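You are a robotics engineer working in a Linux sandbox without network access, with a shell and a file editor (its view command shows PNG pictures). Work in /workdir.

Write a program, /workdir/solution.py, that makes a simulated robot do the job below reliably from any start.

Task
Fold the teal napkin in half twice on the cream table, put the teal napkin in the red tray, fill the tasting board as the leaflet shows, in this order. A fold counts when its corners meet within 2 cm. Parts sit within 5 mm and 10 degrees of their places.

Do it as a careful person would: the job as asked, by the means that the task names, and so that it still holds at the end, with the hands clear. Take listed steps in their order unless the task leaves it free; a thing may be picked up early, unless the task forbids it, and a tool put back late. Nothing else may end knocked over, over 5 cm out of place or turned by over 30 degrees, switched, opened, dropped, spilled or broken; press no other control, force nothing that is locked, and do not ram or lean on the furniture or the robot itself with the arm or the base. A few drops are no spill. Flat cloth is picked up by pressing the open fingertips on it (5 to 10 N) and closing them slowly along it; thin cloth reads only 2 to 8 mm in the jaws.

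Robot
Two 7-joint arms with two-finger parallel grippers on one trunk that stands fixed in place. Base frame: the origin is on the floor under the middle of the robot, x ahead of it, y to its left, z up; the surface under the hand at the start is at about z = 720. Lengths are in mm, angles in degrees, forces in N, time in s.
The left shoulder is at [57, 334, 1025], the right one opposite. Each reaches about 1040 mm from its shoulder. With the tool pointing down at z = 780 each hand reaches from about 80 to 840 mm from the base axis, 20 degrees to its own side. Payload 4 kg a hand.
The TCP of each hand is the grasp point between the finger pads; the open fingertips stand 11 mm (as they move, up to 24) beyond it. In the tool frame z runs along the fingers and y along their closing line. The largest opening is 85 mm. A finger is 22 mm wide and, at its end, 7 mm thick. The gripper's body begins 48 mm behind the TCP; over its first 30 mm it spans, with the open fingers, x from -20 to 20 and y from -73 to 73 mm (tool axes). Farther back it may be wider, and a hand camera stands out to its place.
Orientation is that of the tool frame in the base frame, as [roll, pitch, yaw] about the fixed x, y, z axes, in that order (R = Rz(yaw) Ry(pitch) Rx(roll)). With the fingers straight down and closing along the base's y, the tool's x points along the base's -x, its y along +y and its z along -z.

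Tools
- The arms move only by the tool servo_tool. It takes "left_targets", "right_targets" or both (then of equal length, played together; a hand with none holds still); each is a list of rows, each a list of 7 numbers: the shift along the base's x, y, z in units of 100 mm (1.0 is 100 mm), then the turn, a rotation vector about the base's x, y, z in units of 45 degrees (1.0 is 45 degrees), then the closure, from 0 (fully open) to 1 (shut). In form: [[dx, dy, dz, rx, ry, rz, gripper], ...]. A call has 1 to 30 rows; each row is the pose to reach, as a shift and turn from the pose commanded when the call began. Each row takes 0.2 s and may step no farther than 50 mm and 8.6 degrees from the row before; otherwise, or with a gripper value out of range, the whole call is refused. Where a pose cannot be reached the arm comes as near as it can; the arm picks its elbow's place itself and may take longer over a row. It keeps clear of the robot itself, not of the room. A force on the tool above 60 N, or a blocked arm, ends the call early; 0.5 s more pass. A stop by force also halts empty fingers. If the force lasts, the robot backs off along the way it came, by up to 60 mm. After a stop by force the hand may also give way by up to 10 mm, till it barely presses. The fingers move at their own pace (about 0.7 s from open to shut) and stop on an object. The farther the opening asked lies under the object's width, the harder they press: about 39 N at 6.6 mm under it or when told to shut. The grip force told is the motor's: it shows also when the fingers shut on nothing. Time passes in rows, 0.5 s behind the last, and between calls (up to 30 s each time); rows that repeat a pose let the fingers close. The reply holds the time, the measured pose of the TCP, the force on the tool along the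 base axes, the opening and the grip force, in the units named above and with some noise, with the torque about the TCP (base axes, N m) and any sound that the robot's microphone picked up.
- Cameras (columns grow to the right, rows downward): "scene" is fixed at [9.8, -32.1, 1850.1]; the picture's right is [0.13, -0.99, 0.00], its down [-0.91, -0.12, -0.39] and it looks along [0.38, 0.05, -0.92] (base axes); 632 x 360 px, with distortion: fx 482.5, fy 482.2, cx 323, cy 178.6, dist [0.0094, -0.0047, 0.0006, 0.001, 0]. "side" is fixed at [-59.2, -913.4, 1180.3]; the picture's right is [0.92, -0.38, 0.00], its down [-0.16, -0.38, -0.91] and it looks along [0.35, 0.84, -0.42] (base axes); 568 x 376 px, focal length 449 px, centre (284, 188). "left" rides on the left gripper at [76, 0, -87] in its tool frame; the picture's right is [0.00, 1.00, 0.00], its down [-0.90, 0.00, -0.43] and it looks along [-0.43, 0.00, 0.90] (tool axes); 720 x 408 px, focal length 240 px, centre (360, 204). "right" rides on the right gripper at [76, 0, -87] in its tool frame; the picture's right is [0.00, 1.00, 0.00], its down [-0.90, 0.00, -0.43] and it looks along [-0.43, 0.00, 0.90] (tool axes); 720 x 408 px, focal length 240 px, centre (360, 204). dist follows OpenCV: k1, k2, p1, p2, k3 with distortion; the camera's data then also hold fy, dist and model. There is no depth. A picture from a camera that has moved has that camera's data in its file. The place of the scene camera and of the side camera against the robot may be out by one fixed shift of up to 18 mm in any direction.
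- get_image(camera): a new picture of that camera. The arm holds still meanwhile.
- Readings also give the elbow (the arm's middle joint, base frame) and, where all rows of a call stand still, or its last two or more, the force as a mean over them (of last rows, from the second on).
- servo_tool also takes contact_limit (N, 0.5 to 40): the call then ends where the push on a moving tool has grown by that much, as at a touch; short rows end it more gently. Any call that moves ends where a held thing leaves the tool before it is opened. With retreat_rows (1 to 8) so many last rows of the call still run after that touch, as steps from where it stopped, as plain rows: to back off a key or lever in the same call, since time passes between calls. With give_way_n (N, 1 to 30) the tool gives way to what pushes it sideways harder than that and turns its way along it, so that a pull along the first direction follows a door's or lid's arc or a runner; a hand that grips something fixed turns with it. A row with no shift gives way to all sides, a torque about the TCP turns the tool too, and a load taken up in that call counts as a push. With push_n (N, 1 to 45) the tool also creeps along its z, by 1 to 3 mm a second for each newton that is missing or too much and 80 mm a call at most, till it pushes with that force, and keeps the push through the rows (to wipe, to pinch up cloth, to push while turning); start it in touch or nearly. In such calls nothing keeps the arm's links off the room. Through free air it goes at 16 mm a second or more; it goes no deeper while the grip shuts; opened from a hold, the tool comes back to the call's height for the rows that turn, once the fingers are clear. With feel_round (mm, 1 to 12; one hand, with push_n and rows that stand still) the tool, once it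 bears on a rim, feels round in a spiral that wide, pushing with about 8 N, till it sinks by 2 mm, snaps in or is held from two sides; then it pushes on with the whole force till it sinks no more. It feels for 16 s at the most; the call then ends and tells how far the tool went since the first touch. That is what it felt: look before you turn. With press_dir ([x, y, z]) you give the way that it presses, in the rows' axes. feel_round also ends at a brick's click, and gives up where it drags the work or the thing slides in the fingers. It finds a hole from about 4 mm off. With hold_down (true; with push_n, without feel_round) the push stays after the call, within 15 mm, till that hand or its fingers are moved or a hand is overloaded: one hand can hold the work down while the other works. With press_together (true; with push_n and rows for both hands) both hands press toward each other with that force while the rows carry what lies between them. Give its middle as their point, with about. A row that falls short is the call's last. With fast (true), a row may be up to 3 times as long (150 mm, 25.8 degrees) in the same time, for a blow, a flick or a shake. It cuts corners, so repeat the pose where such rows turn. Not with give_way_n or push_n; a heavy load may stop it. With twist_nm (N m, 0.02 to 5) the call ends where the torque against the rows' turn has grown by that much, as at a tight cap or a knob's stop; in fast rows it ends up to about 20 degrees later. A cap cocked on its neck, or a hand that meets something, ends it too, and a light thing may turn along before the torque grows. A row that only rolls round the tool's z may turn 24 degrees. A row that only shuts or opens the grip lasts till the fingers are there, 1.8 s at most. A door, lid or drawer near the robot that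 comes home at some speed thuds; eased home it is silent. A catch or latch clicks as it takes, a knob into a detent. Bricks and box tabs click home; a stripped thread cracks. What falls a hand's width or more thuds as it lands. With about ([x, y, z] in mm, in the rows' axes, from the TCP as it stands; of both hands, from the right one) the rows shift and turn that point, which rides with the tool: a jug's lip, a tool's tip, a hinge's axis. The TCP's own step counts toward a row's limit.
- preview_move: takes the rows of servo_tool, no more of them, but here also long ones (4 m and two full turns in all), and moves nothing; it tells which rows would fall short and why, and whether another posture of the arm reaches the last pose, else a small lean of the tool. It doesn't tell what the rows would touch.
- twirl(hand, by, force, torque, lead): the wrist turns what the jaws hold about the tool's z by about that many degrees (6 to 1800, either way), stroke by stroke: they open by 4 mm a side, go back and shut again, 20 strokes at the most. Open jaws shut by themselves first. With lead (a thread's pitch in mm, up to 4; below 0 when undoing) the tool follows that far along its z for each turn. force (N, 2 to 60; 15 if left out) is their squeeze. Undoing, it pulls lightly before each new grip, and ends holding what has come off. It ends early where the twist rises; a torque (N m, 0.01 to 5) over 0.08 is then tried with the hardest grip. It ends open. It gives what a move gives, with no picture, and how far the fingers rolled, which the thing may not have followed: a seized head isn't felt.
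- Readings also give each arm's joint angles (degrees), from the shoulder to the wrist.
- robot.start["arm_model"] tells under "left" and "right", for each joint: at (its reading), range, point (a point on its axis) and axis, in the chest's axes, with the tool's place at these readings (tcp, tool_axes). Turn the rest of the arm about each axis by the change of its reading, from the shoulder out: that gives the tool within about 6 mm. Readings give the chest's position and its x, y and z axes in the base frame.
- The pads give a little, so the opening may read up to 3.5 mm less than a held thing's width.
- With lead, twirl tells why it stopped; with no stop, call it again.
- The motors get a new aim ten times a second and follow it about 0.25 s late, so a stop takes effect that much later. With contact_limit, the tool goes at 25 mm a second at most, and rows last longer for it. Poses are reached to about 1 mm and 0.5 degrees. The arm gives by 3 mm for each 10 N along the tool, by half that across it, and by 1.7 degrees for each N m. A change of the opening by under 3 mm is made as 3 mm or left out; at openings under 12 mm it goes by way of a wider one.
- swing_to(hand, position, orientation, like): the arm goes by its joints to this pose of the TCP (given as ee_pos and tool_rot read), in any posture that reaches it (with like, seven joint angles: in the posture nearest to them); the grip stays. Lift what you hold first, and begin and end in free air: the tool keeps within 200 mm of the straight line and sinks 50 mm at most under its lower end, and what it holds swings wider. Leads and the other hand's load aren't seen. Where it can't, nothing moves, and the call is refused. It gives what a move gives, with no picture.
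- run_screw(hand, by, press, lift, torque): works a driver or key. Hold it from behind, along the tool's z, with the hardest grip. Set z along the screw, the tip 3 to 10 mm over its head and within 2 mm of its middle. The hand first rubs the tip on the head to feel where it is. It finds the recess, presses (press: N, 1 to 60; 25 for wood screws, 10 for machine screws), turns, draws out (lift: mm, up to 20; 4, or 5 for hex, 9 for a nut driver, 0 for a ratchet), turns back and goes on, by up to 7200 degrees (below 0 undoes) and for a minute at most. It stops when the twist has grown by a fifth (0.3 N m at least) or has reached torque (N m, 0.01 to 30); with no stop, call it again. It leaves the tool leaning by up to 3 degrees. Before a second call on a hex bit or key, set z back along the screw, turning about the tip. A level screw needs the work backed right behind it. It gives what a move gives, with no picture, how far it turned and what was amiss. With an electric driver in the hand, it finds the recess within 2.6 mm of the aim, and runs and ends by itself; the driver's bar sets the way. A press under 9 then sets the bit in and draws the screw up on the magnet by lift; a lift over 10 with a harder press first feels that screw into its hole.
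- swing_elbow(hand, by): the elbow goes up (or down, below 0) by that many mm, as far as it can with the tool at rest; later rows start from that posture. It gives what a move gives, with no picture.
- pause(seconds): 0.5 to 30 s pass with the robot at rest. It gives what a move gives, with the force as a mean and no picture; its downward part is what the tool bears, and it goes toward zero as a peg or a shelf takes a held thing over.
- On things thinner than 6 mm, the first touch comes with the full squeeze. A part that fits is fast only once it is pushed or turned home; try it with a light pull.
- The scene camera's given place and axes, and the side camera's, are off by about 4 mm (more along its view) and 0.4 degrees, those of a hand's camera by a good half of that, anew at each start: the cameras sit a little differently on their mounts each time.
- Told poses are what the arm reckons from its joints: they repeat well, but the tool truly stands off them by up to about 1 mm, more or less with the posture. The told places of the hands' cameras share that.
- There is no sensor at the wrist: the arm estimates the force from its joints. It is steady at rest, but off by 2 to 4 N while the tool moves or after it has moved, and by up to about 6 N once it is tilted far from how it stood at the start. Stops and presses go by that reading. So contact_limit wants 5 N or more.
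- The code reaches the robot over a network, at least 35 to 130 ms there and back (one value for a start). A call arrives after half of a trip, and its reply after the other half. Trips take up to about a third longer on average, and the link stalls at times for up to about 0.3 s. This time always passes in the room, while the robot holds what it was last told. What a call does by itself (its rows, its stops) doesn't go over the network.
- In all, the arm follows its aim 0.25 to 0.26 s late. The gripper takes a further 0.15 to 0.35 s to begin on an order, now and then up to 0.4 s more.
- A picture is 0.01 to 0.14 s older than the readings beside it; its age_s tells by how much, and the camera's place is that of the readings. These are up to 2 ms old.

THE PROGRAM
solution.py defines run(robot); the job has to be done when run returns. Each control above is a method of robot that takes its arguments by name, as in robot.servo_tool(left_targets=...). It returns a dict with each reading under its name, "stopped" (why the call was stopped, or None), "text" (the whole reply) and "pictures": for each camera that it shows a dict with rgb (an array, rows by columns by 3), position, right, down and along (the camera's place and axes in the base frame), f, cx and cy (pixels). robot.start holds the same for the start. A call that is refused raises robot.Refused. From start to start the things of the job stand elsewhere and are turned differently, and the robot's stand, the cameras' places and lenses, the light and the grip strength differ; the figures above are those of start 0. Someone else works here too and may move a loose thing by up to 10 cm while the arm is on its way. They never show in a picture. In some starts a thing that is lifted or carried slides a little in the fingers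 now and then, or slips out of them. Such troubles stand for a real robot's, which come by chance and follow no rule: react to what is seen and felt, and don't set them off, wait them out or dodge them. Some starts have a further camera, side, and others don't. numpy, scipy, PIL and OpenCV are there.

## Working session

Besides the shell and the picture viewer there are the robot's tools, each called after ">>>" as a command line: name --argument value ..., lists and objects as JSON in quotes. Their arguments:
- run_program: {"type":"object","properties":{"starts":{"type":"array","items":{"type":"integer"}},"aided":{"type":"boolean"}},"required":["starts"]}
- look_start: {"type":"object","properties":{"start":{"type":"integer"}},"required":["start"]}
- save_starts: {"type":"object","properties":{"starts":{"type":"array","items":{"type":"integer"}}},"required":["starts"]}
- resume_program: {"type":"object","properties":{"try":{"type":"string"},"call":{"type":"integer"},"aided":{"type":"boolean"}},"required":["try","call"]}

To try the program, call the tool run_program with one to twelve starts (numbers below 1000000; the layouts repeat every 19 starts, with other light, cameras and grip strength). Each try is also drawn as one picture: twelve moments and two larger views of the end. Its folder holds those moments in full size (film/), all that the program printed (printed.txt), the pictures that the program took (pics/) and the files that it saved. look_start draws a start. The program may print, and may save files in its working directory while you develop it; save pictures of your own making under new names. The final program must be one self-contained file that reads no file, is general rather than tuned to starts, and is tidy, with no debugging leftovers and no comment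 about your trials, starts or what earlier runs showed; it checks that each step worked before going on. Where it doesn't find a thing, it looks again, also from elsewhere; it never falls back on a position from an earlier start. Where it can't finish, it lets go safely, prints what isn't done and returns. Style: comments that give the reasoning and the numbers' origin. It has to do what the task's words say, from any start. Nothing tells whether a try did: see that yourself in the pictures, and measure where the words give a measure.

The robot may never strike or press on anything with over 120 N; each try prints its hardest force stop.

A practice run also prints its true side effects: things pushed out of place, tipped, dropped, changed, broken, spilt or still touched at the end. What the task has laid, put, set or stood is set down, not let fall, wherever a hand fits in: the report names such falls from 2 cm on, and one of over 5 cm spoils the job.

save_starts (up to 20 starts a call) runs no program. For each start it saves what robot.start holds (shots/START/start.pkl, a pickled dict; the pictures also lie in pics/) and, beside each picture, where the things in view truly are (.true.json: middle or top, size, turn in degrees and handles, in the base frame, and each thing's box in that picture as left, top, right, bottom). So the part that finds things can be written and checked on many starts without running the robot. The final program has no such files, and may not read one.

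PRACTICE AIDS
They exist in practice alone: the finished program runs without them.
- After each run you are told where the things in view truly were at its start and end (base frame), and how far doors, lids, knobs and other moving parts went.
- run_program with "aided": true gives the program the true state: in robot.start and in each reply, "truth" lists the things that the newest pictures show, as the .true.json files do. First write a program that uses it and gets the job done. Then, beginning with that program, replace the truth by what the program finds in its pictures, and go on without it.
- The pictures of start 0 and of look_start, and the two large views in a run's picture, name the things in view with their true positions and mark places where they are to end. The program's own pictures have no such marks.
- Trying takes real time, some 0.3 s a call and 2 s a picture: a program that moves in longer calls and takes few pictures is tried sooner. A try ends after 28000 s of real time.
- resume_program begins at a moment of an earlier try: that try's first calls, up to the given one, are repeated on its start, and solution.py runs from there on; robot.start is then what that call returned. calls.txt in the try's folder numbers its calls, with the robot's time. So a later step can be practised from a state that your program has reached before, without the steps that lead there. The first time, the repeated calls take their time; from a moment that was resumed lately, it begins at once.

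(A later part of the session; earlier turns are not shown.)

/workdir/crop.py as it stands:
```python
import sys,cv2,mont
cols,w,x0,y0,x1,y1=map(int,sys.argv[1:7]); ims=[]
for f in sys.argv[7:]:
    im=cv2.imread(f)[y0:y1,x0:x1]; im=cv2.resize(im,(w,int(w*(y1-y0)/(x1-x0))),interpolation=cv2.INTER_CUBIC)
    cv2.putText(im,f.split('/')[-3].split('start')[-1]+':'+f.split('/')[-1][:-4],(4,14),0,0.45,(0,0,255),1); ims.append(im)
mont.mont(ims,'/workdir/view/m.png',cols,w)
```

```bash
cd /workdir; cat src/d_outline.py; cat src/h_run.py; cat exp/common.py; cat exp/e18.py
```

```text
# ------------------------------------------------------------------ napkin

SIDE = 310.0          # the napkin's edge
STAND = (150.0, 740.0)   # x and z of the front edge of the robot's own stand
PINCH_FORCE = 8.0     # within the 5 to 10 N that pick cloth up
PINCH_OPENING = 46.0  # flat cloth needs this much room between the fingers to buckle into a ridge
FOLD_OPENING = 48.0   # enough to raise two layers; with more room they buckle beside the middle
RIDGE = 33.0          # the width of cloth that stands up in a ridge
HEM_DEPTH = 15.0      # pinch this far in from a hem: half a finger's width and 4 mm
FREE_CORNER = (33.0, PINCH_OPENING)   # depth along the bisector and opening at which both fingertips stand on cloth
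HEAP_CORNER = (18.0, 34.0)            # the same for a corner of the heap, where other layers begin close behind it
LAYER = 0.7           # what each thickness of cloth adds to the reading of the shut jaws


class Corner:
    """A convex corner of an outline: its legs' directions and straight lengths, and by how much its tip is missing."""

    def __init__(self, p, legs, lengths, blunt=0.0):
        self.p, self.legs, self.lengths, self.blunt = p, legs, lengths, blunt
        self.inward = unit(legs[0] + legs[1])
        self.angle = float(np.degrees(np.arccos(np.clip(legs[0] @ legs[1], -1, 1))))

    def misses(self, xy):
        """By how many degrees the better leg misses a place."""
        way = unit(xy[:2] - self.p)
        return float(np.degrees(np.arccos(np.clip(max(leg @ way for leg in self.legs), -1, 1))))


class Outline:
    """The napkin as seen from above in one picture, taken as lying at height z."""

    def __init__(self, view, room, z=TABLE + 1):
        self.view, self.corners, self.points, self.area, self.whole = view, [], np.zeros((0, 2)), 0.0, False
        seen = view.clear > 0
        if "rack" in room.things:   # the spoons are teal too, and so are their pictures on the leaflet
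            seen &= ~view.covered_by(room.things["rack"]) & ~view.covered_by(room.things["leaflet"], slanted=True)
        # Traced at three times the picture's size, the edge is good to a fraction of a pixel.
        teal = np.where(seen, view.teal - 0.15 * (view.logs[..., 1] < np.log(55)), 0)   # black is noisy
        large = cv2.resize(teal.astype(np.float32), None, fx=3, fy=3, interpolation=cv2.INTER_LINEAR)
        mask = cv2.morphologyEx((large > 0.24).astype(np.uint8), cv2.MORPH_OPEN, np.ones((5, 5)))
        mask = cv2.morphologyEx(mask, cv2.MORPH_CLOSE, np.ones((5, 5)))
        contour = max(cv2.findContours(mask, cv2.RETR_EXTERNAL, cv2.CHAIN_APPROX_NONE)[0], key=cv2.contourArea, default=None)
        if contour is None or cv2.contourArea(contour) < 9 * 250:
            return
        pixels = (contour[:, 0] - 1) / 3
        places = ndimage.gaussian_filter1d(view.on_plane(pixels, z), 1.5, axis=0, mode="wrap")
        # At a spacing of 1 mm an index is a length.
        run = np.concatenate([[0], np.cumsum(np.linalg.norm(np.diff(places, axis=0), axis=1))])
        along = np.arange(0, min(run[-1], 4000))
        self.points = np.stack([np.interp(along, run, places[:, k]) for k in (0, 1)], 1)
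        inside = ndimage.binary_erosion(seen, iterations=3)[tuple(np.round(pixels[:, ::-1]).astype(int).T)]
        self.real = np.interp(along, run, inside) > 0.99   # False where the view ends rather than the napkin
        moments = cv2.moments(self.points.astype(np.float32))
        self.area, self.whole = moments["m00"], bool(self.real.all())
        self.centre = np.array([moments["m10"], moments["m01"]]) / self.area
        self.corners = self._find_corners(20, 4)
        # Where a tip is curled up, the corner shows only in the longer straight hems that lead to it.
        for corner in self._find_corners(50, 18):
            near = [c for c in self.corners if norm(c.p - corner.p) < 30]
            if corner.angle < 108 and min(corner.lengths) > 65 and all(c.angle > 105 for c in near):
                self.corners = [c for c in self.corners if c not in near] + [corner]

    def _find_corners(self, leg, skip):
        """The corners between legs of at least that length, which are taken to begin `skip` mm from the tip."""
        points, count, corners = self.points, len(self.points), []
        back, ahead = np.roll(points, leg, 0) - points, np.roll(points, -leg, 0) - points
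        winding = np.sign(np.sum(points[:, 0] * np.roll(points[:, 1], -1) - points[:, 1] * np.roll(points[:, 0], -1)))
        cross = winding * (ahead[:, 0] * back[:, 1] - ahead[:, 1] * back[:, 0])
        angle = np.degrees(np.arctan2(cross, np.sum(ahead * back, 1))) % 360
        lowest = ndimage.minimum_filter1d(angle + 1e-6 * np.arange(count), leg + 1, mode="wrap")
        for i in np.flatnonzero((angle < 140) & (angle + 1e-6 * np.arange(count) <= lowest)):
            if not self.real[np.arange(i - leg, i + leg) % count].all():
                continue
            lines, lengths = [], []
            for way in (1, -1):
                run = points[(i + way * np.arange(min(330, count // 2))) % count]
                length = leg
                while length + 5 < len(run) and self.line(run[skip:length + 5])[2] < 1.8 + length / 70:
                    length += 5
                lines.append(self.line(run[skip:min(length, skip + 41)]))
                lengths.append(norm(run[min(length, len(run) - 1)] - run[0]))
            (p, u, _), (q, v, _) = lines
            crossing = p + u * ((q - p) @ perp(v)) / (u @ perp(v)) if abs(u @ perp(v)) > 0.2 else points[i]
            place = crossing if norm(crossing - points[i]) < skip + 4 else points[i]
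            corners.append(Corner(place, (u, v), lengths, float(np.linalg.norm(points - place, axis=1).min())))
        return corners

    @staticmethod
    def line(run):
        """Middle, direction and largest deviation of the line through a run of points."""
        middle = run.mean(0)
        way = np.linalg.svd(run - middle, full_matrices=False)[2][0]
        way = way * np.sign(way @ (run[-1] - run[0]))
        return middle, way, float(np.abs((run - middle) @ perp(way)).max())

    def corner_near(self, xy, within):
        near = [c for c in self.corners if norm(c.p - xy) < within]
        return min(near, key=lambda c: norm(c.p - xy) + 0.2 * abs(c.angle - 90), default=None)

    def corner_like(self, corner, within):
        """The corner that another view showed, even if the cloth has been drawn or turned a little since."""
        near = [c for c in self.corners if norm(c.p - corner.p) < (within if c.inward @ corner.inward > 0.75 else 25)]
        return min(near, key=lambda c: norm(c.p - corner.p) + 0.5 * abs(c.angle - corner.angle) - 0.3 * min(*c.lengths, 50), default=None)

    def rectangle(self):
        """The smallest rectangle round the outline."""
        centre, size, yaw = cv2.minAreaRect(self.points.astype(np.float32))
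        return Box(centre, yaw, size, 0)

    def corner_of_hems(self, near, ways):
        """Where the two hems would meet that run from near a place in about those directions; None if they are not there."""
        lines, offsets = [], self.points - near
        for way in ways:
            run = self.points[(np.abs(offsets @ way - 72) < 35) & (np.abs(offsets @ perp(way)) < 32)]
            if len(run) < 50:
                return None
            lines.append(self.line(run[np.argsort(run @ way)]))
        (p, u, _), (q, v, _) = lines
        place = p + u * ((q - p) @ perp(v)) / (u @ perp(v))
        return Corner(place, (u, v), (100, 100), float(np.linalg.norm(self.points - place, axis=1).min()))

    def square(self):
        """If the napkin lies nearly flat, its corners: near right, far right, far left, near left."""
        if not self.whole or self.area < 0.87 * SIDE ** 2:
            return None
        box, corners = self.rectangle(), []
        box = Box(box.centre, wrap(box.yaw, 90), (SIDE, SIDE), 0)
        for place in box.corners():
            corner = self.corner_near(place, 32)
            if corner is None or corner.angle > 108:   # a dog's ear has no tip to show
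                corner = self.corner_of_hems(place, -np.sign(box.local(place))[:, None] * box.axes)
            if corner is None or corner.angle > 108 or corner.blunt > 17:
                return None
            corners.append(corner)
        return corners if min(norm(a.p - b.p) for a, b in zip(corners, corners[1:] + corners[:1])) > SIDE - 42 else None

    def edge_towards(self, inside, way):
        """Where the ray from a place inside the outline leaves it."""
        offsets = self.points - inside
        on_ray = offsets[(np.abs(offsets @ perp(way)) < 6) & (offsets @ way > 0)]
        return inside + way * np.median(on_ray @ way)


# --------------------------------------------------------------------- job

def run(robot):
    job = Job(Arms(robot), Room())
    scout = Scout(job)
    tray, parts, undone = Tray(job, scout), Parts(job, scout), []

    def attempt(what, action):
        try:
            action()
            dbg.log('DONE', what, job.arms.reply['clock'], dbg.now())  #D
            return True
        except GiveUp as why:
            undone.append(f"{what}: {why}")
            dbg.log('GIVEUP', undone[-1])  #D
            return False

    def make_room():
        napkin.centre = scout.survey().centre
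        napkin.choose_spot()
        tray.clear_away(napkin.work_area(), napkin.centre)

    def set_tasters_aside():
        try:
            parts.clear_away(napkin.spot)
        finally:
            parts.put_back()

    napkin = Napkin(job, tray, None)
    if attempt("the whole job", make_room):
        if dbg.var('napkin', 1):  #D
         attempt("clearing the table", set_tasters_aside)
         if attempt("folding the napkin", napkin.fold_twice):
            attempt("putting the napkin in the tray", lambda: job.retry(napkin.into_tray, lambda: job.lift("right")))
        attempt("putting the tray back", lambda: tray.put_back(napkin.centre))
        if dbg.var('board', 1):  #D
         attempt("filling the board", lambda: undone.extend(parts.fill()))
        for hand in HANDS:
            attempt(f"clearing the {hand} hand", lambda: job.park(hand))
    dbg.truth('END', 'scene')  #D
    print("Not done: " + "; ".join(undone) if undone else "The job is done.")

import time,os,glob
class Limit(Exception): pass
class Dbg:
    a=None; cap=1e9
    def log(s,*a):
        with open('log.txt','a') as f: print(*a,file=f)
    V={}
    def var(s,k,d): return s.V.get(k,d)
    cap2=1e9
    def limit(s,cap=None):
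        if s.a.reply['clock']>(cap or s.cap): raise Limit()
    def ws(s): return ' '.join(f"{h[0]} {s.a.width(h)}/{s.a.squeeze(h):.0f}" for h in HANDS)
    def own(s):
        n=s.a.truth.get('teal napkin'); return n and np.array(n['own_corners'])
    def truth(s,tag,cam=None):
        if not s.a.aided: 
            s.log(s.a.reply['clock'],tag); return
        if cam: s.a.picture(cam)
        o=s.own(); d=lambda i,j:round(norm(o[i]-o[j])); n=s.a.truth['teal napkin']
        s.log(s.a.reply['clock'],'#%d'%s.a.n,tag,o.astype(int).tolist(),'d',d(0,1),d(1,2),d(2,3),d(3,0),'x',d(0,2),d(1,3),'top',n['top_z'],'open',n['lies_open'])
    def cloth(s,tag,o,held=None):
        s.truth(tag)
        if o.area: s.log('    area %.2f'%(o.area/SIDE**2),o.whole,o.rectangle().size.round(1),[(c.p.round().tolist(),round(c.angle),np.round(c.lengths).tolist(),round(c.blunt))+(() if held is None else (round(norm(at(c.p,TABLE)-held)),)) for c in o.corners if c.angle<125])
    NAMES={'table':'cream table','board':'tasting board','rack':'garnish rack','leaflet':'tasting leaflet','tray':'red tray','number':'table number','spoon':'gelato spoon','wafer':'wafer roll'}
    def near(s,name,xy):
        name=s.NAMES.get(name,name if 'taster' in name else name+' taster')
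        c=[t for t in getattr(s.a,'all',[]) if t['name']==name]
        return min(c,key=lambda t:norm(np.array(t.get('centre',t.get('top'))[:2])-xy[:2]),default=None)
    def found(s,name,box,rating):
        t=s.near(name,box.centre)
        s.log('  found',name,'%.2f'%rating,box.centre.round(),*(('err',(box.centre-t.get('centre',t.get('top'))[:2]).round(1),'' if name in FLAVOURS else round(wrap(box.yaw-t['yaw'],90),1)) if t else ()))
    def aim(s,name,xy):
        s.cur=name; t=s.near(name,xy); s.log(s.a.reply['clock'],'#%d'%s.a.n,'AIM',name,(xy[:2]-t['centre'][:2]).round(1) if t else '')
    def part(s,tag,parts=None,mouth=None):
        a=s.a; out=[]; r=a.reply; snd=[l for l in r['text'].split('\n') if 'click' in l or 'thud' in l]
        if a.aided and tag in('LOST',): a.picture('scene')
        if parts: s.foot=parts.foot_place(); out=['foot',s.foot.round(1)]+(['to mouth',(s.foot-mouth).round(1)] if mouth is not None else [])
        t=s.near(s.cur,s.foot) if hasattr(s,'foot') else None
        if t: out+=['true',np.array(t['centre'][:2]+t['foot_top_z'][:1]).astype(int),'tilt',t['tilt'],'yaw',t['yaw']]
        s.log('  ',r['clock'],tag,*out,'w',a.width('left'),a.squeeze('left'),'F',a.force('left').round(),*snd)
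dbg=Dbg(); log=dbg.log; np.set_printoptions(suppress=True)
class X(Arms):
    def __init__(s,robot):
        super().__init__(robot); s.truth={}; s.keep(robot.start); s.aided=bool(s.truth); dbg.a=s; s.n=0
    def keep(s,r):
        if r.get('truth'):
            s.all=r['truth']
            for t in r['truth']: s.truth[t['name']]=t
    def call(s,tool,**k):
        r=super().call(tool,**k); s.keep(r); s.n+=1
        if r['stopped'] and 'contact_limit' not in k: log('STOP',tool,r['stopped'])
        odd=[l[:170]+str([np.round(r[h+'_elbow']).tolist() for h in HANDS]) for l in r['text'].split('\n') if 'short' in l or 'sound' in l or 'heard' in l]
        if odd: log('TEXT',r['clock'],odd)
        return r
    def picture(s,c):
        r=s.robot.get_image(camera=c); s.keep(r); s.n+=1
        if c not in HANDS: return None
        v=View(r['pictures'][c], s.width(c), s.lens[c], s.cream.get(c)); s.cream.setdefault(c,v.cream); return v
    def thing(s,name): return s.truth.get(name)
    def st(s,h,tag=''):
        p=s.pose(h); log(f"{tag} t={s.reply['clock']} {h} p={p.p} yaw={p.yaw:.1f} lean={p.lean.round(1)} F={s.force(h)} w={s.width(h)} q={np.round(s.reply[h+'_joint angles']).tolist()}")
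def home(a):
    r=a.call('swing_to',hand='left',position=[340,330,1050],orientation=[180,0,-90],like=[0,20,-10,90,5,70,80]); a.unwrap_yaw('left')
def start_no(): return int(os.getcwd().split('start')[-1])
def _stray(s,st,h):
    if not hasattr(st,'middle'): s.log(s.a.reply['clock'],'STRAY none',h); return
    out=[]
    t=s.near(st.kind,st.middle) if s.a.aided else None
    if t: out=['err',(st.middle-t['centre']).round(1),'true tilt',t['tilt'],'yaw',t['yaw']]
    s.log(s.a.reply['clock'],'#%d'%s.a.n,'STRAY',st.kind,h,'fit %.2f'%st.misfit,st.middle.round(),'tilt',round(np.degrees(np.arccos(st.axis[2]))),'head',round(bearing(st.axis)),'across',round(bearing(st.across)),*out)
Dbg.stray=_stray
def _tipped(s,name,rim,axis,r):
    t=s.near(name,rim) if s.a.aided else None; s.cur=name+' taster'
    s.log(s.a.reply['clock'],'#%d'%s.a.n,'TIPPED',name,'r %.2f'%r,rim.round(),'tilt',round(np.degrees(np.arccos(axis[2]))),'az',round(bearing(axis)),*(['err',(rim-5*axis-t['centre']).round(1),'true tilt',t['tilt']] if t else []))
Dbg.tipped=_tipped
run0=run; Arms=X
Dbg.now=lambda s:time.strftime('%M:%S')
def jog(s):
    box,o=s.folded(); sx=box.axes[0]; r=-box.axes[1]; c=dbg.own()[:,:2]
    A=c[np.argmin(c@sx)]; B=c[np.argmax(c@sx)]; a=(B-A)@sx; b=(B-A)@r
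    log('JOG a',round(a),'b',round(b))
    if a<9 or a>45: return False
    c1=A+4*sx-10*r; c2=A+(a+12)*sx+np.clip(b-4,2,8)*r
    d=unit(c2-c1); t=perp(d)*np.sign(perp(d)@r); w=norm(c2-c1)
    mid=(c1+c2)/2+11*t
    pose=s.pinch_pose('right',mid,bearing(d)+90,w)
    tips=pose.p+tip_reach(w)*pose.axes[:,2]; pose.lean=pose.lean+4*t+1.5*d; pose.p=tips-tip_reach(w)*pose.axes[:,2]
    s.job.travel('right',pose.shifted(40*UP)); now=s.touch('right',pose); dbg.truth('jog0','right')
    close=(a-3)/(d@sx)
    s.press({'right':[now.but(opening=w-close*p) for p in (0,0,0.33,0.67,1,1)]},6.0); dbg.truth('jog1','right')
    s.job.go({'right':s.arms.pose('right').shifted(40*UP)},step=15); dbg.truth('jog2','right')
    return True
def fold_twice(s):
    corners=s.spread(); dbg.log('FLAT',s.arms.reply['clock'],dbg.now()); dbg.cap=480
    s.score(corners); s.first_fold(s.spread()); s.turn_lengthwise(); s.second_fold()
    for i in range(2):
        if not jog(s) or s.arms.reply['clock']>540: break
    box,o=s.folded(); raise Limit()
Napkin.fold_twice=fold_twice
def run(robot):
    k=start_no(); dbg.cap=340; dbg.V=dict(napkin=1,board=0,abort=k%2,force=1); log('V',dbg.V)
    try: run0(robot)
    except Limit: log('LIMIT')
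```

```bash
cd /workdir; python3 ss.py 077 2>&1 | cut -c1-900; grep -h -E "half|pinched [lr] " runs/077_start1{16,19,23,25}/log.txt | cut -c1-200
```

```text
114 
  74 look(0.20)[131 55 121 148] R34:1.6 fan(0.55)x433/44 L46:1.9 hem tent(0.58)x367/136 L46:1.9 flat False -1.0 trailed[284 294 315 276] 
  208 look(0.91)[293 304 315 285] pulled[300 313 317 300] 
  249 look(0.97)[301 314 313 295] pulled[303 312 315 297] 
  277 look(0.93)[300 304 310 298] pulled[305 314 316 303] 
  310 look(0.97)[304 313 313 298] R46:1.6 L46:1.9 flat True 1.0 trailed[306 307 268 286] 
  383 look(0.94)[303 308 303 285] !
115 
  119 look(0.18)[110 71 131 129] R34:2.2 fan(0.46)x427/27 L46:2.5 hem tent(0.58)x420/87 L46:2.2 flat False -1.0 trailed[297 284 302 259] 
  251 look(0.86)[295 304 301 263] R46:2.2 L46:2.2 flat True 1.0 trailed[279 287 290 238] 
  323 look(0.90)[303 301 290 237] pulled[302 309 300 241] 
  366 look(0.87)[302 304 287 241] !
116 
  107 look(0.20)[124 72 174 150] R34:1.6 fan(0.55)x442/22 L46:1.9 hem tent(0.59)x368/132 L46:1.9 flat False -1.0 trailed[296 285 315 298] 
  225 look(0.98)[299 298 313 305] pulled[313 309 316 309] 
  255 look(1.01)[312 310 313 306] FLAT254
117 
  101 look(0.25)[108 99 202 151] R34:2.4 fan(0.41)x384/103 L46:2.0 hem tent(0.57)x399/223 !no second corner shows 
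  213 look(0.61)[211 310 118 293] R46:1.6 L46:2.0 flat True -1.0 trailed[300 287 274 285] !vo_tool stopped in row 3 (left hand): the  !stopped in row 3 (left hand): the held thi 
  270 look(0.96)[306 297 279 284] R46:2.0 L46:2.0 flat True -1.0 trailed[292 292 276 304] !vo_tool stopped in row 3 (left hand): the  !stopped in row 3 (left hand): the held thi 
  328 look(0.93)[300 277 289 302] !vo_tool stopped in row 4 (left hand): the  !stopped in row 4 (left hand): the held thi 
  363 look(1.00)[311 300 299 308] !
118 
  75 look(0.22)[103 98 167 136] R34:0.0 R44:1.7 fan(0.37)x159/186 !the first grip was not on a corner 
  139 look(0.26)[75 41 126 74] R34:0.0 R44:2.0 fan(0.45)x91/381 L34:1.7 tip tent(0.49)x29/400 L46:2.0 flat False -1.0 trailed[273 280 290 263] 
  280 look(0.47)[275 286 293 262] R34:0.0 R44:2.0 fan(0.54)x53/343 L46:2.0 hem tent(0.72)x242/386 L46:2.0 flat False -1.0 trailed[290 311 285 284] 
  409 look(0.94)[298 307 299 292] !
119 
  104 look(0.22)[89 100 182 166] R34:2.0 fan(0.49)x413/52 L46:2.4 hem tent(0.59)x421/87 L46:2.0 flat False -1.0 trailed[286 284 314 289] 
  220 look(0.99)[291 304 312 300] pulled[303 312 314 310] 
  250 look(1.02)[303 311 311 306] FLAT250
120 
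  119 look(0.21)[107 85 114 173] R34:1.7 fan(0.53)x399/37 L46:2.0 hem tent(0.38)x311/98 L46:2.0 flat False -1.0 trailed[259 276 289 292] 
  256 look(0.84)[271 275 306 288] R46:2.0 L46:2.0 flat True 1.0 trailed[313 307 278 288] 
  322 look(0.96)[312 296 298 297] pulled[314 308 308 309] 
  350 look(1.00)[313 308 305 304] !
121 
  70 look(0.19)[114 78 137 147] R34:2.1 fan(0.49)x429/58 L46:2.1 hem tent(0.55)x410/59 L46:2.1 flat False -1.0 trailed[295 235 297 287] 
  191 look(0.92)[298 245 301 295] R34:0.8 !the napkin's corner is no longer where it  
  223 look(0.93)[273 258 303 306] R46:2.1 L46:0.8 L56:2.1 flat True 1.0 trailed[304 245 285 280] 
  319 look(0.88)[298 244 297 294] pulled[315 246 301 308] 
  362 look(0.89)[304 248 301 304] !
122 
  68 look(0.23)[108 75 150 140] R34:2.0 fan(0.43)x420/3 L34:1.6 tip tent(0.54)x438/24 L46:2.4 L38:2.0 flat False -1.0 trailed[294 219 289 292] 
  234 look(0.91)[299 234 289 298] R46:2.0 L46:1.6 flat True 1.0 trailed[298 310 279 293] 
  314 look(0.80)[298 309 298 179] R46:2.0 !.0 ['left hand out of reach, approached as !.8 ['left hand out of reach, approached as !the arm fell short of its aim !.4 ['left hand out of reach, approached as !.6 ['left hand out of reach, approached as 
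  369 look(0.80)[300 309 293 188] !
123 
  100 look(0.23)[121 63 144 165] R34:2.0 fan(0.54)x433/59 L46:2.0 hem tent(0.58)x367/129 L46:1.5 flat False -1.0 trailed[299 292 311 289] 
  222 look(0.98)[304 307 309 296] pulled[311 315 312 307] 
  253 look(0.99)[308 313 305 299] FLAT252
124 
  85 look(0.24)[108 154 171 163] R34:1.9 fan(0.43)x395/35 L46:1.9 hem tent(0.39)x400/42 L46:1.9 flat False -1.0 trailed[292 146 288 286] 
  204 look(0.67)[295 145 304 294] R46:1.9 L46:1.6 flat True 1.0 trailed[316 304 295 292] 
  272 look(0.97)[314 298 293 302] pulled[317 310 301 314] 
  300 look(1.00)[315 310 295 309] FLAT300
125 
  69 look(0.19)[102 81 129 124] R34:2.0 fan(0.38)x423/38 L34:1.6 tip tent(0.51)x444/35 L46:2.0 flat False -1.0 trailed[285 293 312 305] 
  210 look(0.96)[293 303 310 303] pulled[308 318 313 308] 
  245 look(0.97)[306 314 304 301] pulled[309 313 312 309] 
  273 look(0.99)[308 307 309 309] FLAT273
  half l 85.3/0 r 13.2/0 [(np.float64(745.6), np.float64(7.3))]
  pinched l 85.3/0 r 1.9/33 [(np.float64(745.0), np.float64(4.8))]
  half l 85.3/0 r 12.4/0 [(np.float64(745.3), np.float64(7.7))]
  pinched l 85.3/0 r 1.9/35 [(np.float64(745.3), np.float64(3.7))]
  half l 85.3/0 r 12.7/1 [(np.float64(745.5), np.float64(8.2))]
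  pinched l 85.3/0 r 1.9/31 [(np.float64(746.2), np.float64(0.8))]
  half l 14.3/0 r 14.3/1 [(np.float64(745.3), np.float64(7.9)), (np.float64(745.3), np.float64(8.0))]
  pinched l 1.9/28 r 1.9/29 [(np.float64(745.2), np.float64(3.1)), (np.float64(745.7), np.float64(1.7))]
  half l 15.1/1 r 15.1/2 [(np.float64(747.6), np.float64(7.9)), (np.float64(746.7), np.float64(8.1))]
  pinched l 7.3/4 r 3.5/34 [(np.float64(747.5), np.float64(2.4)), (np.float64(746.5), np.float64(2.3))]
  half l 84.8/0 r 12.4/1 [(np.float64(744.6), np.float64(7.9))]
  pinched l 84.8/0 r 2.0/41 [(np.float64(744.4), np.float64(3.6))]
  half l 84.8/0 r 12.4/1 [(np.float64(744.4), np.float64(7.8))]
  pinched l 84.8/0 r 2.0/41 [(np.float64(744.3), np.float64(3.6))]
  half l 84.8/0 r 12.4/1 [(np.float64(744.8), np.float64(8.0))]
  pinched l 84.8/0 r 2.0/41 [(np.float64(745.2), np.float64(-0.0))]
  half l 15.2/1 r 14.4/1 [(np.float64(744.8), np.float64(8.0)), (np.float64(744.6), np.float64(8.2))]
  pinched l 2.0/37 r 2.0/34 [(np.float64(745.2), np.float64(0.8)), (np.float64(744.8), np.float64(1.1))]
  half l 14.4/1 r 14.8/1 [(np.float64(746.9), np.float64(7.8)), (np.float64(746.0), np.float64(8.1))]
  pinched l 2.8/34 r 3.6/31 [(np.float64(746.9), np.float64(3.7)), (np.float64(746.0), np.float64(2.0))]
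  half l 14.8/1 r 15.2/1 [(np.float64(746.8), np.float64(7.8)), (np.float64(745.9), np.float64(8.3))]
  pinched l 2.8/14 r 2.0/36 [(np.float64(747.1), np.float64(2.6)), (np.float64(746.7), np.float64(0.1))]
  half l 14.8/2 r 18.0/1 [(np.float64(747.0), np.float64(7.9)), (np.float64(745.3), np.float64(8.6))]
  pinched l 3.2/29 r 2.0/26 [(np.float64(747.2), np.float64(2.9)), (np.float64(745.3), np.float64(1.5))]
  half l 14.4/1 r 21.2/1 [(np.float64(747.1), np.float64(8.1)), (np.float64(745.1), np.float64(8.0))]
  pinched l 2.8/41 r 2.4/26 [(np.float64(747.0), np.float64(3.0)), (np.float64(745.7), np.float64(3.8))]
  half l 14.8/0 r 24.0/1 [(np.float64(746.9), np.float64(8.0)), (np.float64(744.8), np.float64(8.2))]
  pinched l 3.2/31 r 2.4/8 [(np.float64(746.8), np.float64(3.2)), (np.float64(745.8), np.float64(2.7))]
  half l 85.2/0 r 12.8/1 [(np.float64(744.5), np.float64(7.2))]
  pinched l 85.2/0 r 2.0/25 [(np.float64(744.4), np.float64(4.6))]
  half l 85.2/0 r 12.8/1 [(np.float64(744.6), np.float64(6.9))]
  pinched l 85.2/0 r 2.0/27 [(np.float64(744.6), np.float64(2.7))]
  half l 85.2/0 r 12.8/1 [(np.float64(745.0), np.float64(7.4))]
  pinched l 85.2/0 r 2.0/25 [(np.float64(745.3), np.float64(1.2))]
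  half l 14.8/1 r 14.8/1 [(np.float64(745.5), np.float64(8.1)), (np.float64(744.9), np.float64(7.8))]
  pinched l 2.0/24 r 2.0/20 [(np.float64(745.9), np.float64(2.6)), (np.float64(744.8), np.float64(2.5))]
  half l 14.8/2 r 14.8/2 [(np.float64(747.6), np.float64(7.7)), (np.float64(746.1), np.float64(7.8))]
  pinched l 2.7/25 r 4.1/26 [(np.float64(747.7), np.float64(3.8)), (np.float64(746.3), np.float64(2.5))]
  half l 14.8/1 r 15.6/3 [(np.float64(749.0), np.float64(7.7)), (np.float64(745.9), np.float64(8.0))]
  pinched l 3.2/21 r 13.3/18 [(np.float64(750.4), np.float64(4.4)), (np.float64(746.3), np.float64(2.6))]
  half l 15.1/1 r 15.6/4 [(np.float64(748.2), np.float64(7.8)), (np.float64(746.0), np.float64(7.8))]
  pinched l 8.0/4 r 13.3/29 [(np.float64(749.1), np.float64(4.8)), (np.float64(746.1), np.float64(3.3))]
  half l 15.1/2 r 15.6/2 [(np.float64(748.1), np.float64(7.7)), (np.float64(746.0), np.float64(8.0))]
  pinched l 10.9/27 r 12.4/29 [(np.float64(748.4), np.float64(4.4)), (np.float64(746.2), np.float64(1.2))]
  half l 15.1/1 r 15.6/2 [(np.float64(747.8), np.float64(7.6)), (np.float64(746.1), np.float64(7.8))]
  pinched l 4.1/8 r 12.4/28 [(np.float64(747.9), np.float64(4.4)), (np.float64(746.5), np.float64(3.7))]
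  half l 85.0/0 r 12.1/2 [(np.float64(745.6), np.float64(7.6))]
  pinched l 85.0/0 r 2.3/24 [(np.float64(745.9), np.float64(4.9))]
  half l 85.0/0 r 12.1/1 [(np.float64(745.6), np.float64(7.4))]
  pinched l 85.0/0 r 5.1/3 [(np.float64(745.3), np.float64(5.6))]
  half l 85.0/0 r 11.7/1 [(np.float64(745.8), np.float64(7.9))]
  pinched l 85.0/0 r 2.0/24 [(np.float64(745.7), np.float64(0.5))]
  half l 13.7/0 r 13.7/1 [(np.float64(745.7), np.float64(7.9)), (np.float64(745.5), np.float64(8.2))]
  pinched l 2.0/24 r 2.0/24 [(np.float64(745.3), np.float64(3.0)), (np.float64(745.7), np.float64(3.5))]
  half l 14.0/1 r 14.4/2 [(np.float64(747.6), np.float64(7.4)), (np.float64(746.6), np.float64(8.3))]
  pinched l 5.1/4 r 3.5/24 [(np.float64(747.4), np.float64(3.2)), (np.float64(747.6), np.float64(2.1))]
  half l 14.8/3 r 14.0/2 [(np.float64(748.8), np.float64(7.4)), (np.float64(746.8), np.float64(8.8))]
  pinched l 2.3/24 r 5.1/4 [(np.float64(749.2), np.float64(4.8)), (np.float64(747.3), np.float64(2.6))]
  half l 16.4/1 r 14.0/2 [(np.float64(749.3), np.float64(7.8)), (np.float64(746.7), np.float64(8.0))]
  pinched l 9.0/20 r 6.2/7 [(np.float64(749.8), np.float64(4.2)), (np.float64(747.7), np.float64(1.1))]
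```

```bash
cd /workdir; for k in 114 115 121 124; do echo == $k; grep -v -E "TEXT|found|area" runs/077_start$k/log.txt | sed -E 's/\[\[.*\]\]//' | cut -c1-150; done
```

```text
== 114
V {'napkin': 1, 'board': 0, 'abort': 0, 'force': 1}
lens right [-0.9  0.6  0.2] 2 0.0
lens left [-1.   2.5  2.8] 8 0.3
spot [ 450. -155.]
DONE the whole job 70.0 51:13
DONE clearing the table 70.0 51:13
73.7 #35 look  d 131 55 121 148 x 178 117 top 778.0 open 0.21
  pinch right [504.1 -38.8 743.9] -60 [-0. -0.] op 34.0 w 1.6 35.8
97.6 #45 hang  d 282 164 147 288 x 430 78 top 1165.0 open 0.11
109.0 #49 fan  d 204 236 196 245 x 433 44 top 787.0 open 0.51
    wad l 6.0/5 r 1.6/36
    again l 2.4/4 r 1.6/36
    wad l 2.4/4 r 1.6/36
    again l 1.9/36 r 1.6/36
  pinch left [ 495.  -166.3  743. ] 223 [ 0. -0.] op 46.0 w 1.9 35.9
  hem 1 [104. 133.] span 310
141.3 #59 hang  d 298 234 121 305 x 355 115 top 1037.0 open 0.22
155.2 #64 tent  d 286 269 134 290 x 367 136 top 751.0 open 0.57
  pinch left [ 312.3 -214.1  743.1] 195 [-0. -0.] op 46.0 w 1.9 35.8
  flat False -1.0
174.9 #74 hang  d 286 253 275 291 x 402 378 top 1050.0 open 0.16
180.6 #76 trailed  d 284 294 315 276 x 425 401 top 747.0 open 0.84
207.7 #88 look  d 293 304 315 285 x 433 413 top 740.0 open 0.9
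  smooth right 11 0.0
236.5 #102 pulled  d 300 313 317 300 x 431 438 top 741.0 open 0.97
248.9 #107 look  d 301 314 313 295 x 432 432 top 740.0 open 0.96
266.2 #116 pulled  d 303 312 315 297 x 456 410 top 733.0 open 0.92
276.7 #121 look  d 300 304 310 298 x 445 411 top 734.0 open 0.92
298.1 #131 pulled  d 305 314 316 303 x 432 443 top 738.0 open 0.98
310.4 #136 look  d 304 313 313 298 x 432 437 top 736.0 open 0.96
  pinch right [ 577.4 -297.7  742.7] -229 [0. 0.] op 46.0 w 1.6 35.6
  pinch left [602.5 -52.1 743. ] 219 [-0. -0.] op 46.0 w 1.9 35.0
  flat True 1.0
348.6 #152 hang  d 282 275 271 287 x 376 410 top 1085.0 open 0.16
356.5 #155 trailed  d 306 307 268 286 x 415 410 top 746.0 open 0.83
382.6 #166 look  d 303 308 303 285 x 423 424 top 739.0 open 0.93
LIMIT
== 115
V {'napkin': 1, 'board': 0, 'abort': 1, 'force': 1}
lens right [-0.7  2.3  0.7] 2 0.0
lens left [-2.3  0.8  0.5] 8 0.2
spot [ 519.77777778 -175.        ]
DONE the whole job 68.0 51:10
74.7 #36 AIM chocolate taster [-0.2  1.2]
   79.5 gripped foot [565.  -14.8 720. ] true [565 -16 720] tilt 0 yaw -111.0 w 49.0 20.4 F [0. 1. 1.]
   86.6 above foot [590.2 266.6 726.2] to mouth [0.  1.3 6.2] true [590 266 726] tilt 0 yaw -155.0 w 49.0 20.0 F [ 0.  0. -1.]
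   88.5 lowered foot [591.  265.4 719.8] to mouth [ 0.8  0.1 -0.2] true [590 265 720] tilt 0 yaw -155.0 w 49.0 20.5 F [ 1.  0. -1.]
   91.8 released true [589 265 720] tilt 0 yaw -156.0 w 64.1 0.1 F [ 0.  0. -1.]
94.5 #49 AIM strawberry taster [0.1 1.3]
   99.3 gripped foot [688.  -37.5 720. ] true [688 -38 720] tilt 0 yaw -178.0 w 47.9 20.6 F [ 0. -1.  1.]
   107.6 above foot [600.7 355.3 727. ] to mouth [ 0.1 -0.   7. ] true [601 355 727] tilt 0 yaw -115.0 w 47.9 20.0 F [ 1. -1. -1.]
   109.5 lowered foot [600.9 355.4 720. ] to mouth [0.3 0.1 0. ] true [601 355 720] tilt 0 yaw -115.0 w 47.9 20.2 F [ 1. -0. -1.]
   112.7 released true [601 355 720] tilt 0 yaw -115.0 w 64.1 0.2 F [1. 0. 1.]
DONE clearing the table 112.7 52:11
118.9 #63 look  d 110 71 131 129 x 180 108 top 778.0 open 0.2
  pinch right [ 544.2 -108.   744. ] -78 [-0.  0.] op 34.0 w 2.2 42.1
143.4 #73 hang  d 252 145 148 252 x 393 44 top 1176.0 open 0.1
155.2 #77 fan  d 236 197 170 262 x 427 27 top 800.0 open 0.41
    wad l 2.5/8 r 2.2/42
    again l 2.5/16 r 2.2/42
  pinch left [ 510.1 -183.5  743.2] 223 [ 0. -0.] op 46.0 w 2.5 16.2
  hem 1 [109. 114.] span 321
183.8 #86 hang  d 285 271 189 294 x 390 82 top 1046.0 open 0.2
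197.7 #91 tent  d 294 307 220 298 x 420 87 top 763.0 open 0.56
  pinch left [ 485.7 -217.   743.3] 189 [0. 0.] op 46.0 w 2.2 37.7
  flat False -1.0
217.5 #101 hang  d 299 259 287 249 x 398 377 top 1064.0 open 0.14
223.2 #103 trailed  d 297 284 302 259 x 431 374 top 756.0 open 0.78
251.1 #115 look  d 295 304 301 263 x 432 388 top 751.0 open 0.84
  pinch right [628.  -32.4 744.4] -134 [8. 8.] op 46.0 w 2.2 41.0
  pinch left [386.5 -40.8 743.3] 134 [ 0. -0.] op 46.0 w 2.2 40.7
  flat True 1.0
291.4 #131 hang  d 279 287 264 291 x 395 392 top 1090.0 open 0.15
297.9 #133 trailed  d 279 287 290 238 x 389 384 top 753.0 open 0.78
323.1 #144 look  d 303 301 290 237 x 387 411 top 738.0 open 0.88
  smooth right 95 8.8
352.8 #158 pulled  d 302 309 300 241 x 423 389 top 737.0 open 0.86
365.5 #163 look  d 302 304 287 241 x 405 395 top 738.0 open 0.85
LIMIT
== 121
V {'napkin': 1, 'board': 0, 'abort': 1, 'force': 1}
lens right [-1.6  0.  -0. ] 2 0.0
lens left [-1.5  1.6 -0.5] 8 0.3
spot [ 450. -150.]
DONE the whole job 66.6 51:35
DONE clearing the table 66.6 51:35
70.3 #35 look  d 114 78 137 147 x 190 120 top 782.0 open 0.2
  pinch right [508.  -39.3 744.4] -89 [-0. -0.] op 34.0 w 2.1 36.9
93.8 #45 hang  d 275 189 153 270 x 404 53 top 1166.0 open 0.12
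105.5 #49 fan  d 234 228 191 243 x 429 58 top 786.0 open 0.46
  pinch left [ 496.3 -143.7  743.1] 226 [0. 0.] op 46.0 w 2.1 37.3
  hem 1 [119.  94.] span 332
123.5 #57 hang  d 306 257 214 298 x 376 45 top 1036.0 open 0.2
137.6 #62 tent  d 302 312 254 291 x 410 59 top 750.0 open 0.55
  pinch left [ 375.6 -198.9  743. ] 184 [-0. -0.] op 46.0 w 2.1 37.0
  flat False -1.0
157.6 #72 hang  d 296 264 297 265 x 412 383 top 1048.0 open 0.14
163.3 #74 trailed  d 295 235 297 287 x 386 401 top 748.0 open 0.81
191.4 #86 look  d 298 245 301 295 x 393 412 top 744.0 open 0.89
    wad l 85.3/0 r 2.1/11
    again l 85.3/0 r 2.1/37
  pinch right [303.8 -14.  744.4] -48 [ 0. -0.] op 34.0 w 0.8 37.1
SETBACK the napkin's corner is no longer where it was
223.0 #101 look  d 273 258 303 306 x 400 404 top 743.0 open 0.9
  pinch right [ 299.6 -269.2  743.6] -132 [-4. -4.] op 46.0 w 2.1 36.9
  pinch left [ 544.5 -266.1  744.6] 132 [ 8. -9.] op 46.0 w 0.8 37.1
    wad l 9.9/31 r 2.1/37
    again l 2.3/11 r 2.1/37
    wad l 2.3/11 r 2.1/37
    again l 2.1/37 r 2.1/37
  pinch left [ 536.3 -266.8  742.8] 120 [  6. -11.] op 56.0 w 2.1 36.3
  flat True 1.0
287.0 #128 hang  d 273 277 255 280 x 376 387 top 1089.0 open 0.16
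294.6 #131 trailed  d 304 245 285 280 x 383 404 top 751.0 open 0.77
318.8 #142 look  d 298 244 297 294 x 382 418 top 744.0 open 0.85
  smooth left 77 4.5
349.2 #156 pulled  d 315 246 301 308 x 417 409 top 742.0 open 0.88
361.9 #161 look  d 304 248 301 304 x 404 413 top 744.0 open 0.86
LIMIT
== 124
V {'napkin': 1, 'board': 0, 'abort': 0, 'force': 1}
lens right [-0.4  0.8  0.3] 2 0.0
lens left [ 1.3 -0.1 -4.7] 8 0.2
spot [ 522.44444444 -170.        ]
DONE the whole job 81.2 51:57
DONE clearing the table 81.2 51:57
84.7 #35 look  d 108 154 171 163 x 243 163 top 785.0 open 0.25
  pinch right [607.8 -34.7 744.1] -64 [ 0. -0.] op 34.0 w 1.9 22.9
110.0 #45 hang  d 243 142 143 242 x 385 9 top 1177.0 open 0.1
121.2 #49 fan  d 241 156 150 252 x 395 35 top 799.0 open 0.36
  pinch left [ 473.4 -203.1  743.5] 229 [ 0. -0.] op 46.0 w 1.9 22.7
  hem 1 [ 54. 104.] span 326
138.7 #57 hang  d 297 133 182 282 x 380 63 top 1046.0 open 0.22
152.3 #62 tent  d 301 160 202 291 x 400 42 top 763.0 open 0.38
  pinch left [ 541.8 -185.2  743.6] 175 [0. 0.] op 46.0 w 1.9 22.8
  flat False -1.0
170.9 #72 hang  d 272 139 295 284 x 385 175 top 1062.0 open 0.12
176.5 #74 trailed  d 292 146 288 286 x 430 171 top 758.0 open 0.62
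204.2 #86 look  d 295 145 304 294 x 431 187 top 748.0 open 0.68
  pinch right [642.6 -39.7 743.6] -134 [4. 4.] op 46.0 w 1.9 22.8
  pinch left [397.9 -41.3 743.3] 135 [ 0. -0.] op 46.0 w 1.6 22.7
  flat True 1.0
240.7 #102 hang  d 303 262 294 286 x 404 403 top 1078.0 open 0.17
247.2 #104 trailed  d 316 304 295 292 x 441 412 top 740.0 open 0.89
271.9 #115 look  d 314 298 293 302 x 435 419 top 733.0 open 0.95
290.4 #124 pulled  d 317 310 301 314 x 432 446 top 730.0 open 0.99
300.4 #129 look  d 315 310 295 309 x 431 438 top 731.0 open 0.99
FLAT 300.4 01:25
  half l 85.2/0 r 11.2/2 [(np.float64(745.6), np.float64(7.7))]
  pinched l 85.2/0 r 1.9/23 [(np.float64(745.7), np.float64(4.5))]
313.1 #134 scored  d 315 312 243 315 x 421 416 top 737.0 open 0.91
319.7 #136 ironed  d 314 310 260 311 x 419 424 top 737.0 open 0.94
  half l 85.2/0 r 10.5/1 [(np.float64(745.7), np.float64(7.6))]
  pinched l 85.2/0 r 2.8/22 [(np.float64(745.4), np.float64(4.3))]
327.8 #141 scored  d 315 312 223 315 x 405 416 top 737.0 open 0.89
332.2 #143 ironed  d 314 307 272 311 x 424 427 top 735.0 open 0.94
  half l 85.2/0 r 10.5/2 [(np.float64(745.5), np.float64(7.8))]
  pinched l 85.2/0 r 1.9/23 [(np.float64(746.1), np.float64(0.2))]
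345.7 #148 scored  d 278 312 283 315 x 421 420 top 736.0 open 0.91
350.3 #150 ironed  d 302 309 281 311 x 424 426 top 734.0 open 0.94
355.3 #152 look  d 302 309 281 311 x 424 426 top 734.0 open 0.94
    wad l 85.2/0 r 4.3/2
    again l 85.2/0 r 2.5/3
    wad l 85.2/0 r 2.5/3
    again l 85.2/0 r 3.7/2
    wad l 85.2/0 r 3.7/2
    again l 85.2/0 r 1.9/23
  pinch right [ 423.5 -277.9  743. ] -133 [-0. -0.] op 46.0 w 1.9 23.2
    wad l 5.6/2 r 1.9/22
    again l 1.9/23 r 1.9/23
  pinch left [ 659.6 -272.4  745.7] 131 [ 18. -21.] op 46.0 w 1.9 22.5
  flat True 1.0
423.2 #174 hang  d 281 282 215 207 x 353 335 top 1092.0 open 0.16
429.9 #176 trailed  d 295 291 301 223 x 417 365 top 752.0 open 0.76
453.5 #187 look  d 296 293 292 222 x 409 369 top 751.0 open 0.83
  pinch right [ 663.6 -285.6  743. ] -232 [ 0. -0.] op 46.0 w 1.9 22.5
    wad l 5.3/2 r 1.9/23
    again l 2.5/5 r 1.9/23
    wad l 2.5/5 r 1.9/23
    again l 3.7/2 r 1.9/22
    wad l 3.7/2 r 1.9/22
    again l 1.9/22 r 1.9/23
  pinch left [650.3 -49.5 743.3] 50 [-0. -0.] op 46.0 w 1.9 21.5
  flat True 1.0
514.4 #206 hang  d 287 289 275 218 x 385 367 top 1086.0 open 0.16
520.8 #208 trailed  d 295 288 305 252 x 428 376 top 749.0 open 0.8
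546.4 #219 look  d 305 283 302 252 x 421 386 top 739.0 open 0.86
LIMIT
```

```bash
cd /workdir; cat pk.py; for k in 115 121 124 122 114; do ls runs/077_start$k/pics | grep -E "right.png" | tail -4 | tr '\n' ' '; echo; done
```

```text
"""pictures of logged tags: pk.py RUN TAG[,TAG] [-n LAST] starts... -> prints files"""
import sys,re,glob
def files(run,s,tags):
    d=f'runs/{run}_start{s}'; calls=[l.split() for l in open(d+'/calls.txt')]
    pics=[f for f in sorted(glob.glob(d+'/pics/*.png'),key=lambda f:int(f.split('/')[-1].split('_')[0])) if '/000_' not in f]
    gi=[c for c in calls if c[-1]=='get_image']; off=len(gi)-len(pics); out=[]
    for l in open(d+'/log.txt'):
        m=re.match(r'\s*([\d.]+) (?:#\d+ )?(\w+)',l)
        if m and m[2] in tags:
            cand=[i for i,c in enumerate(gi) if float(c[1])<float(m[1])+0.8]
            out.append(pics[cand[-1]-off])
    return out
if __name__=='__main__':
    a=sys.argv[3:]; n=None
    if '-n' in a: i=a.index('-n'); n=int(a[i+1]); del a[i:i+2]
    for s in a:
        f=files(sys.argv[1],s,sys.argv[2].split(','))
        print(*(f[-n:] if n else f))
144_right.png 147_right.png 176_right.png 196_right.png 
128_right.png 134_right.png 174_right.png 194_right.png 
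189_right.png 222_right.png 225_right.png 256_right.png 
162_right.png 164_right.png 167_right.png 190_right.png 
147_right.png 163_right.png 167_right.png 196_right.png 
```

```bash
cd /workdir; python3 crop.py 3 520 170 30 560 400 $(python3 pk.py 077 look -n 3 115 121 124 114) >/dev/null; ls -la view/m.png
```

```text
-rw-r--r-- 1 agent agent 3812483 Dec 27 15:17 view/m.png
```

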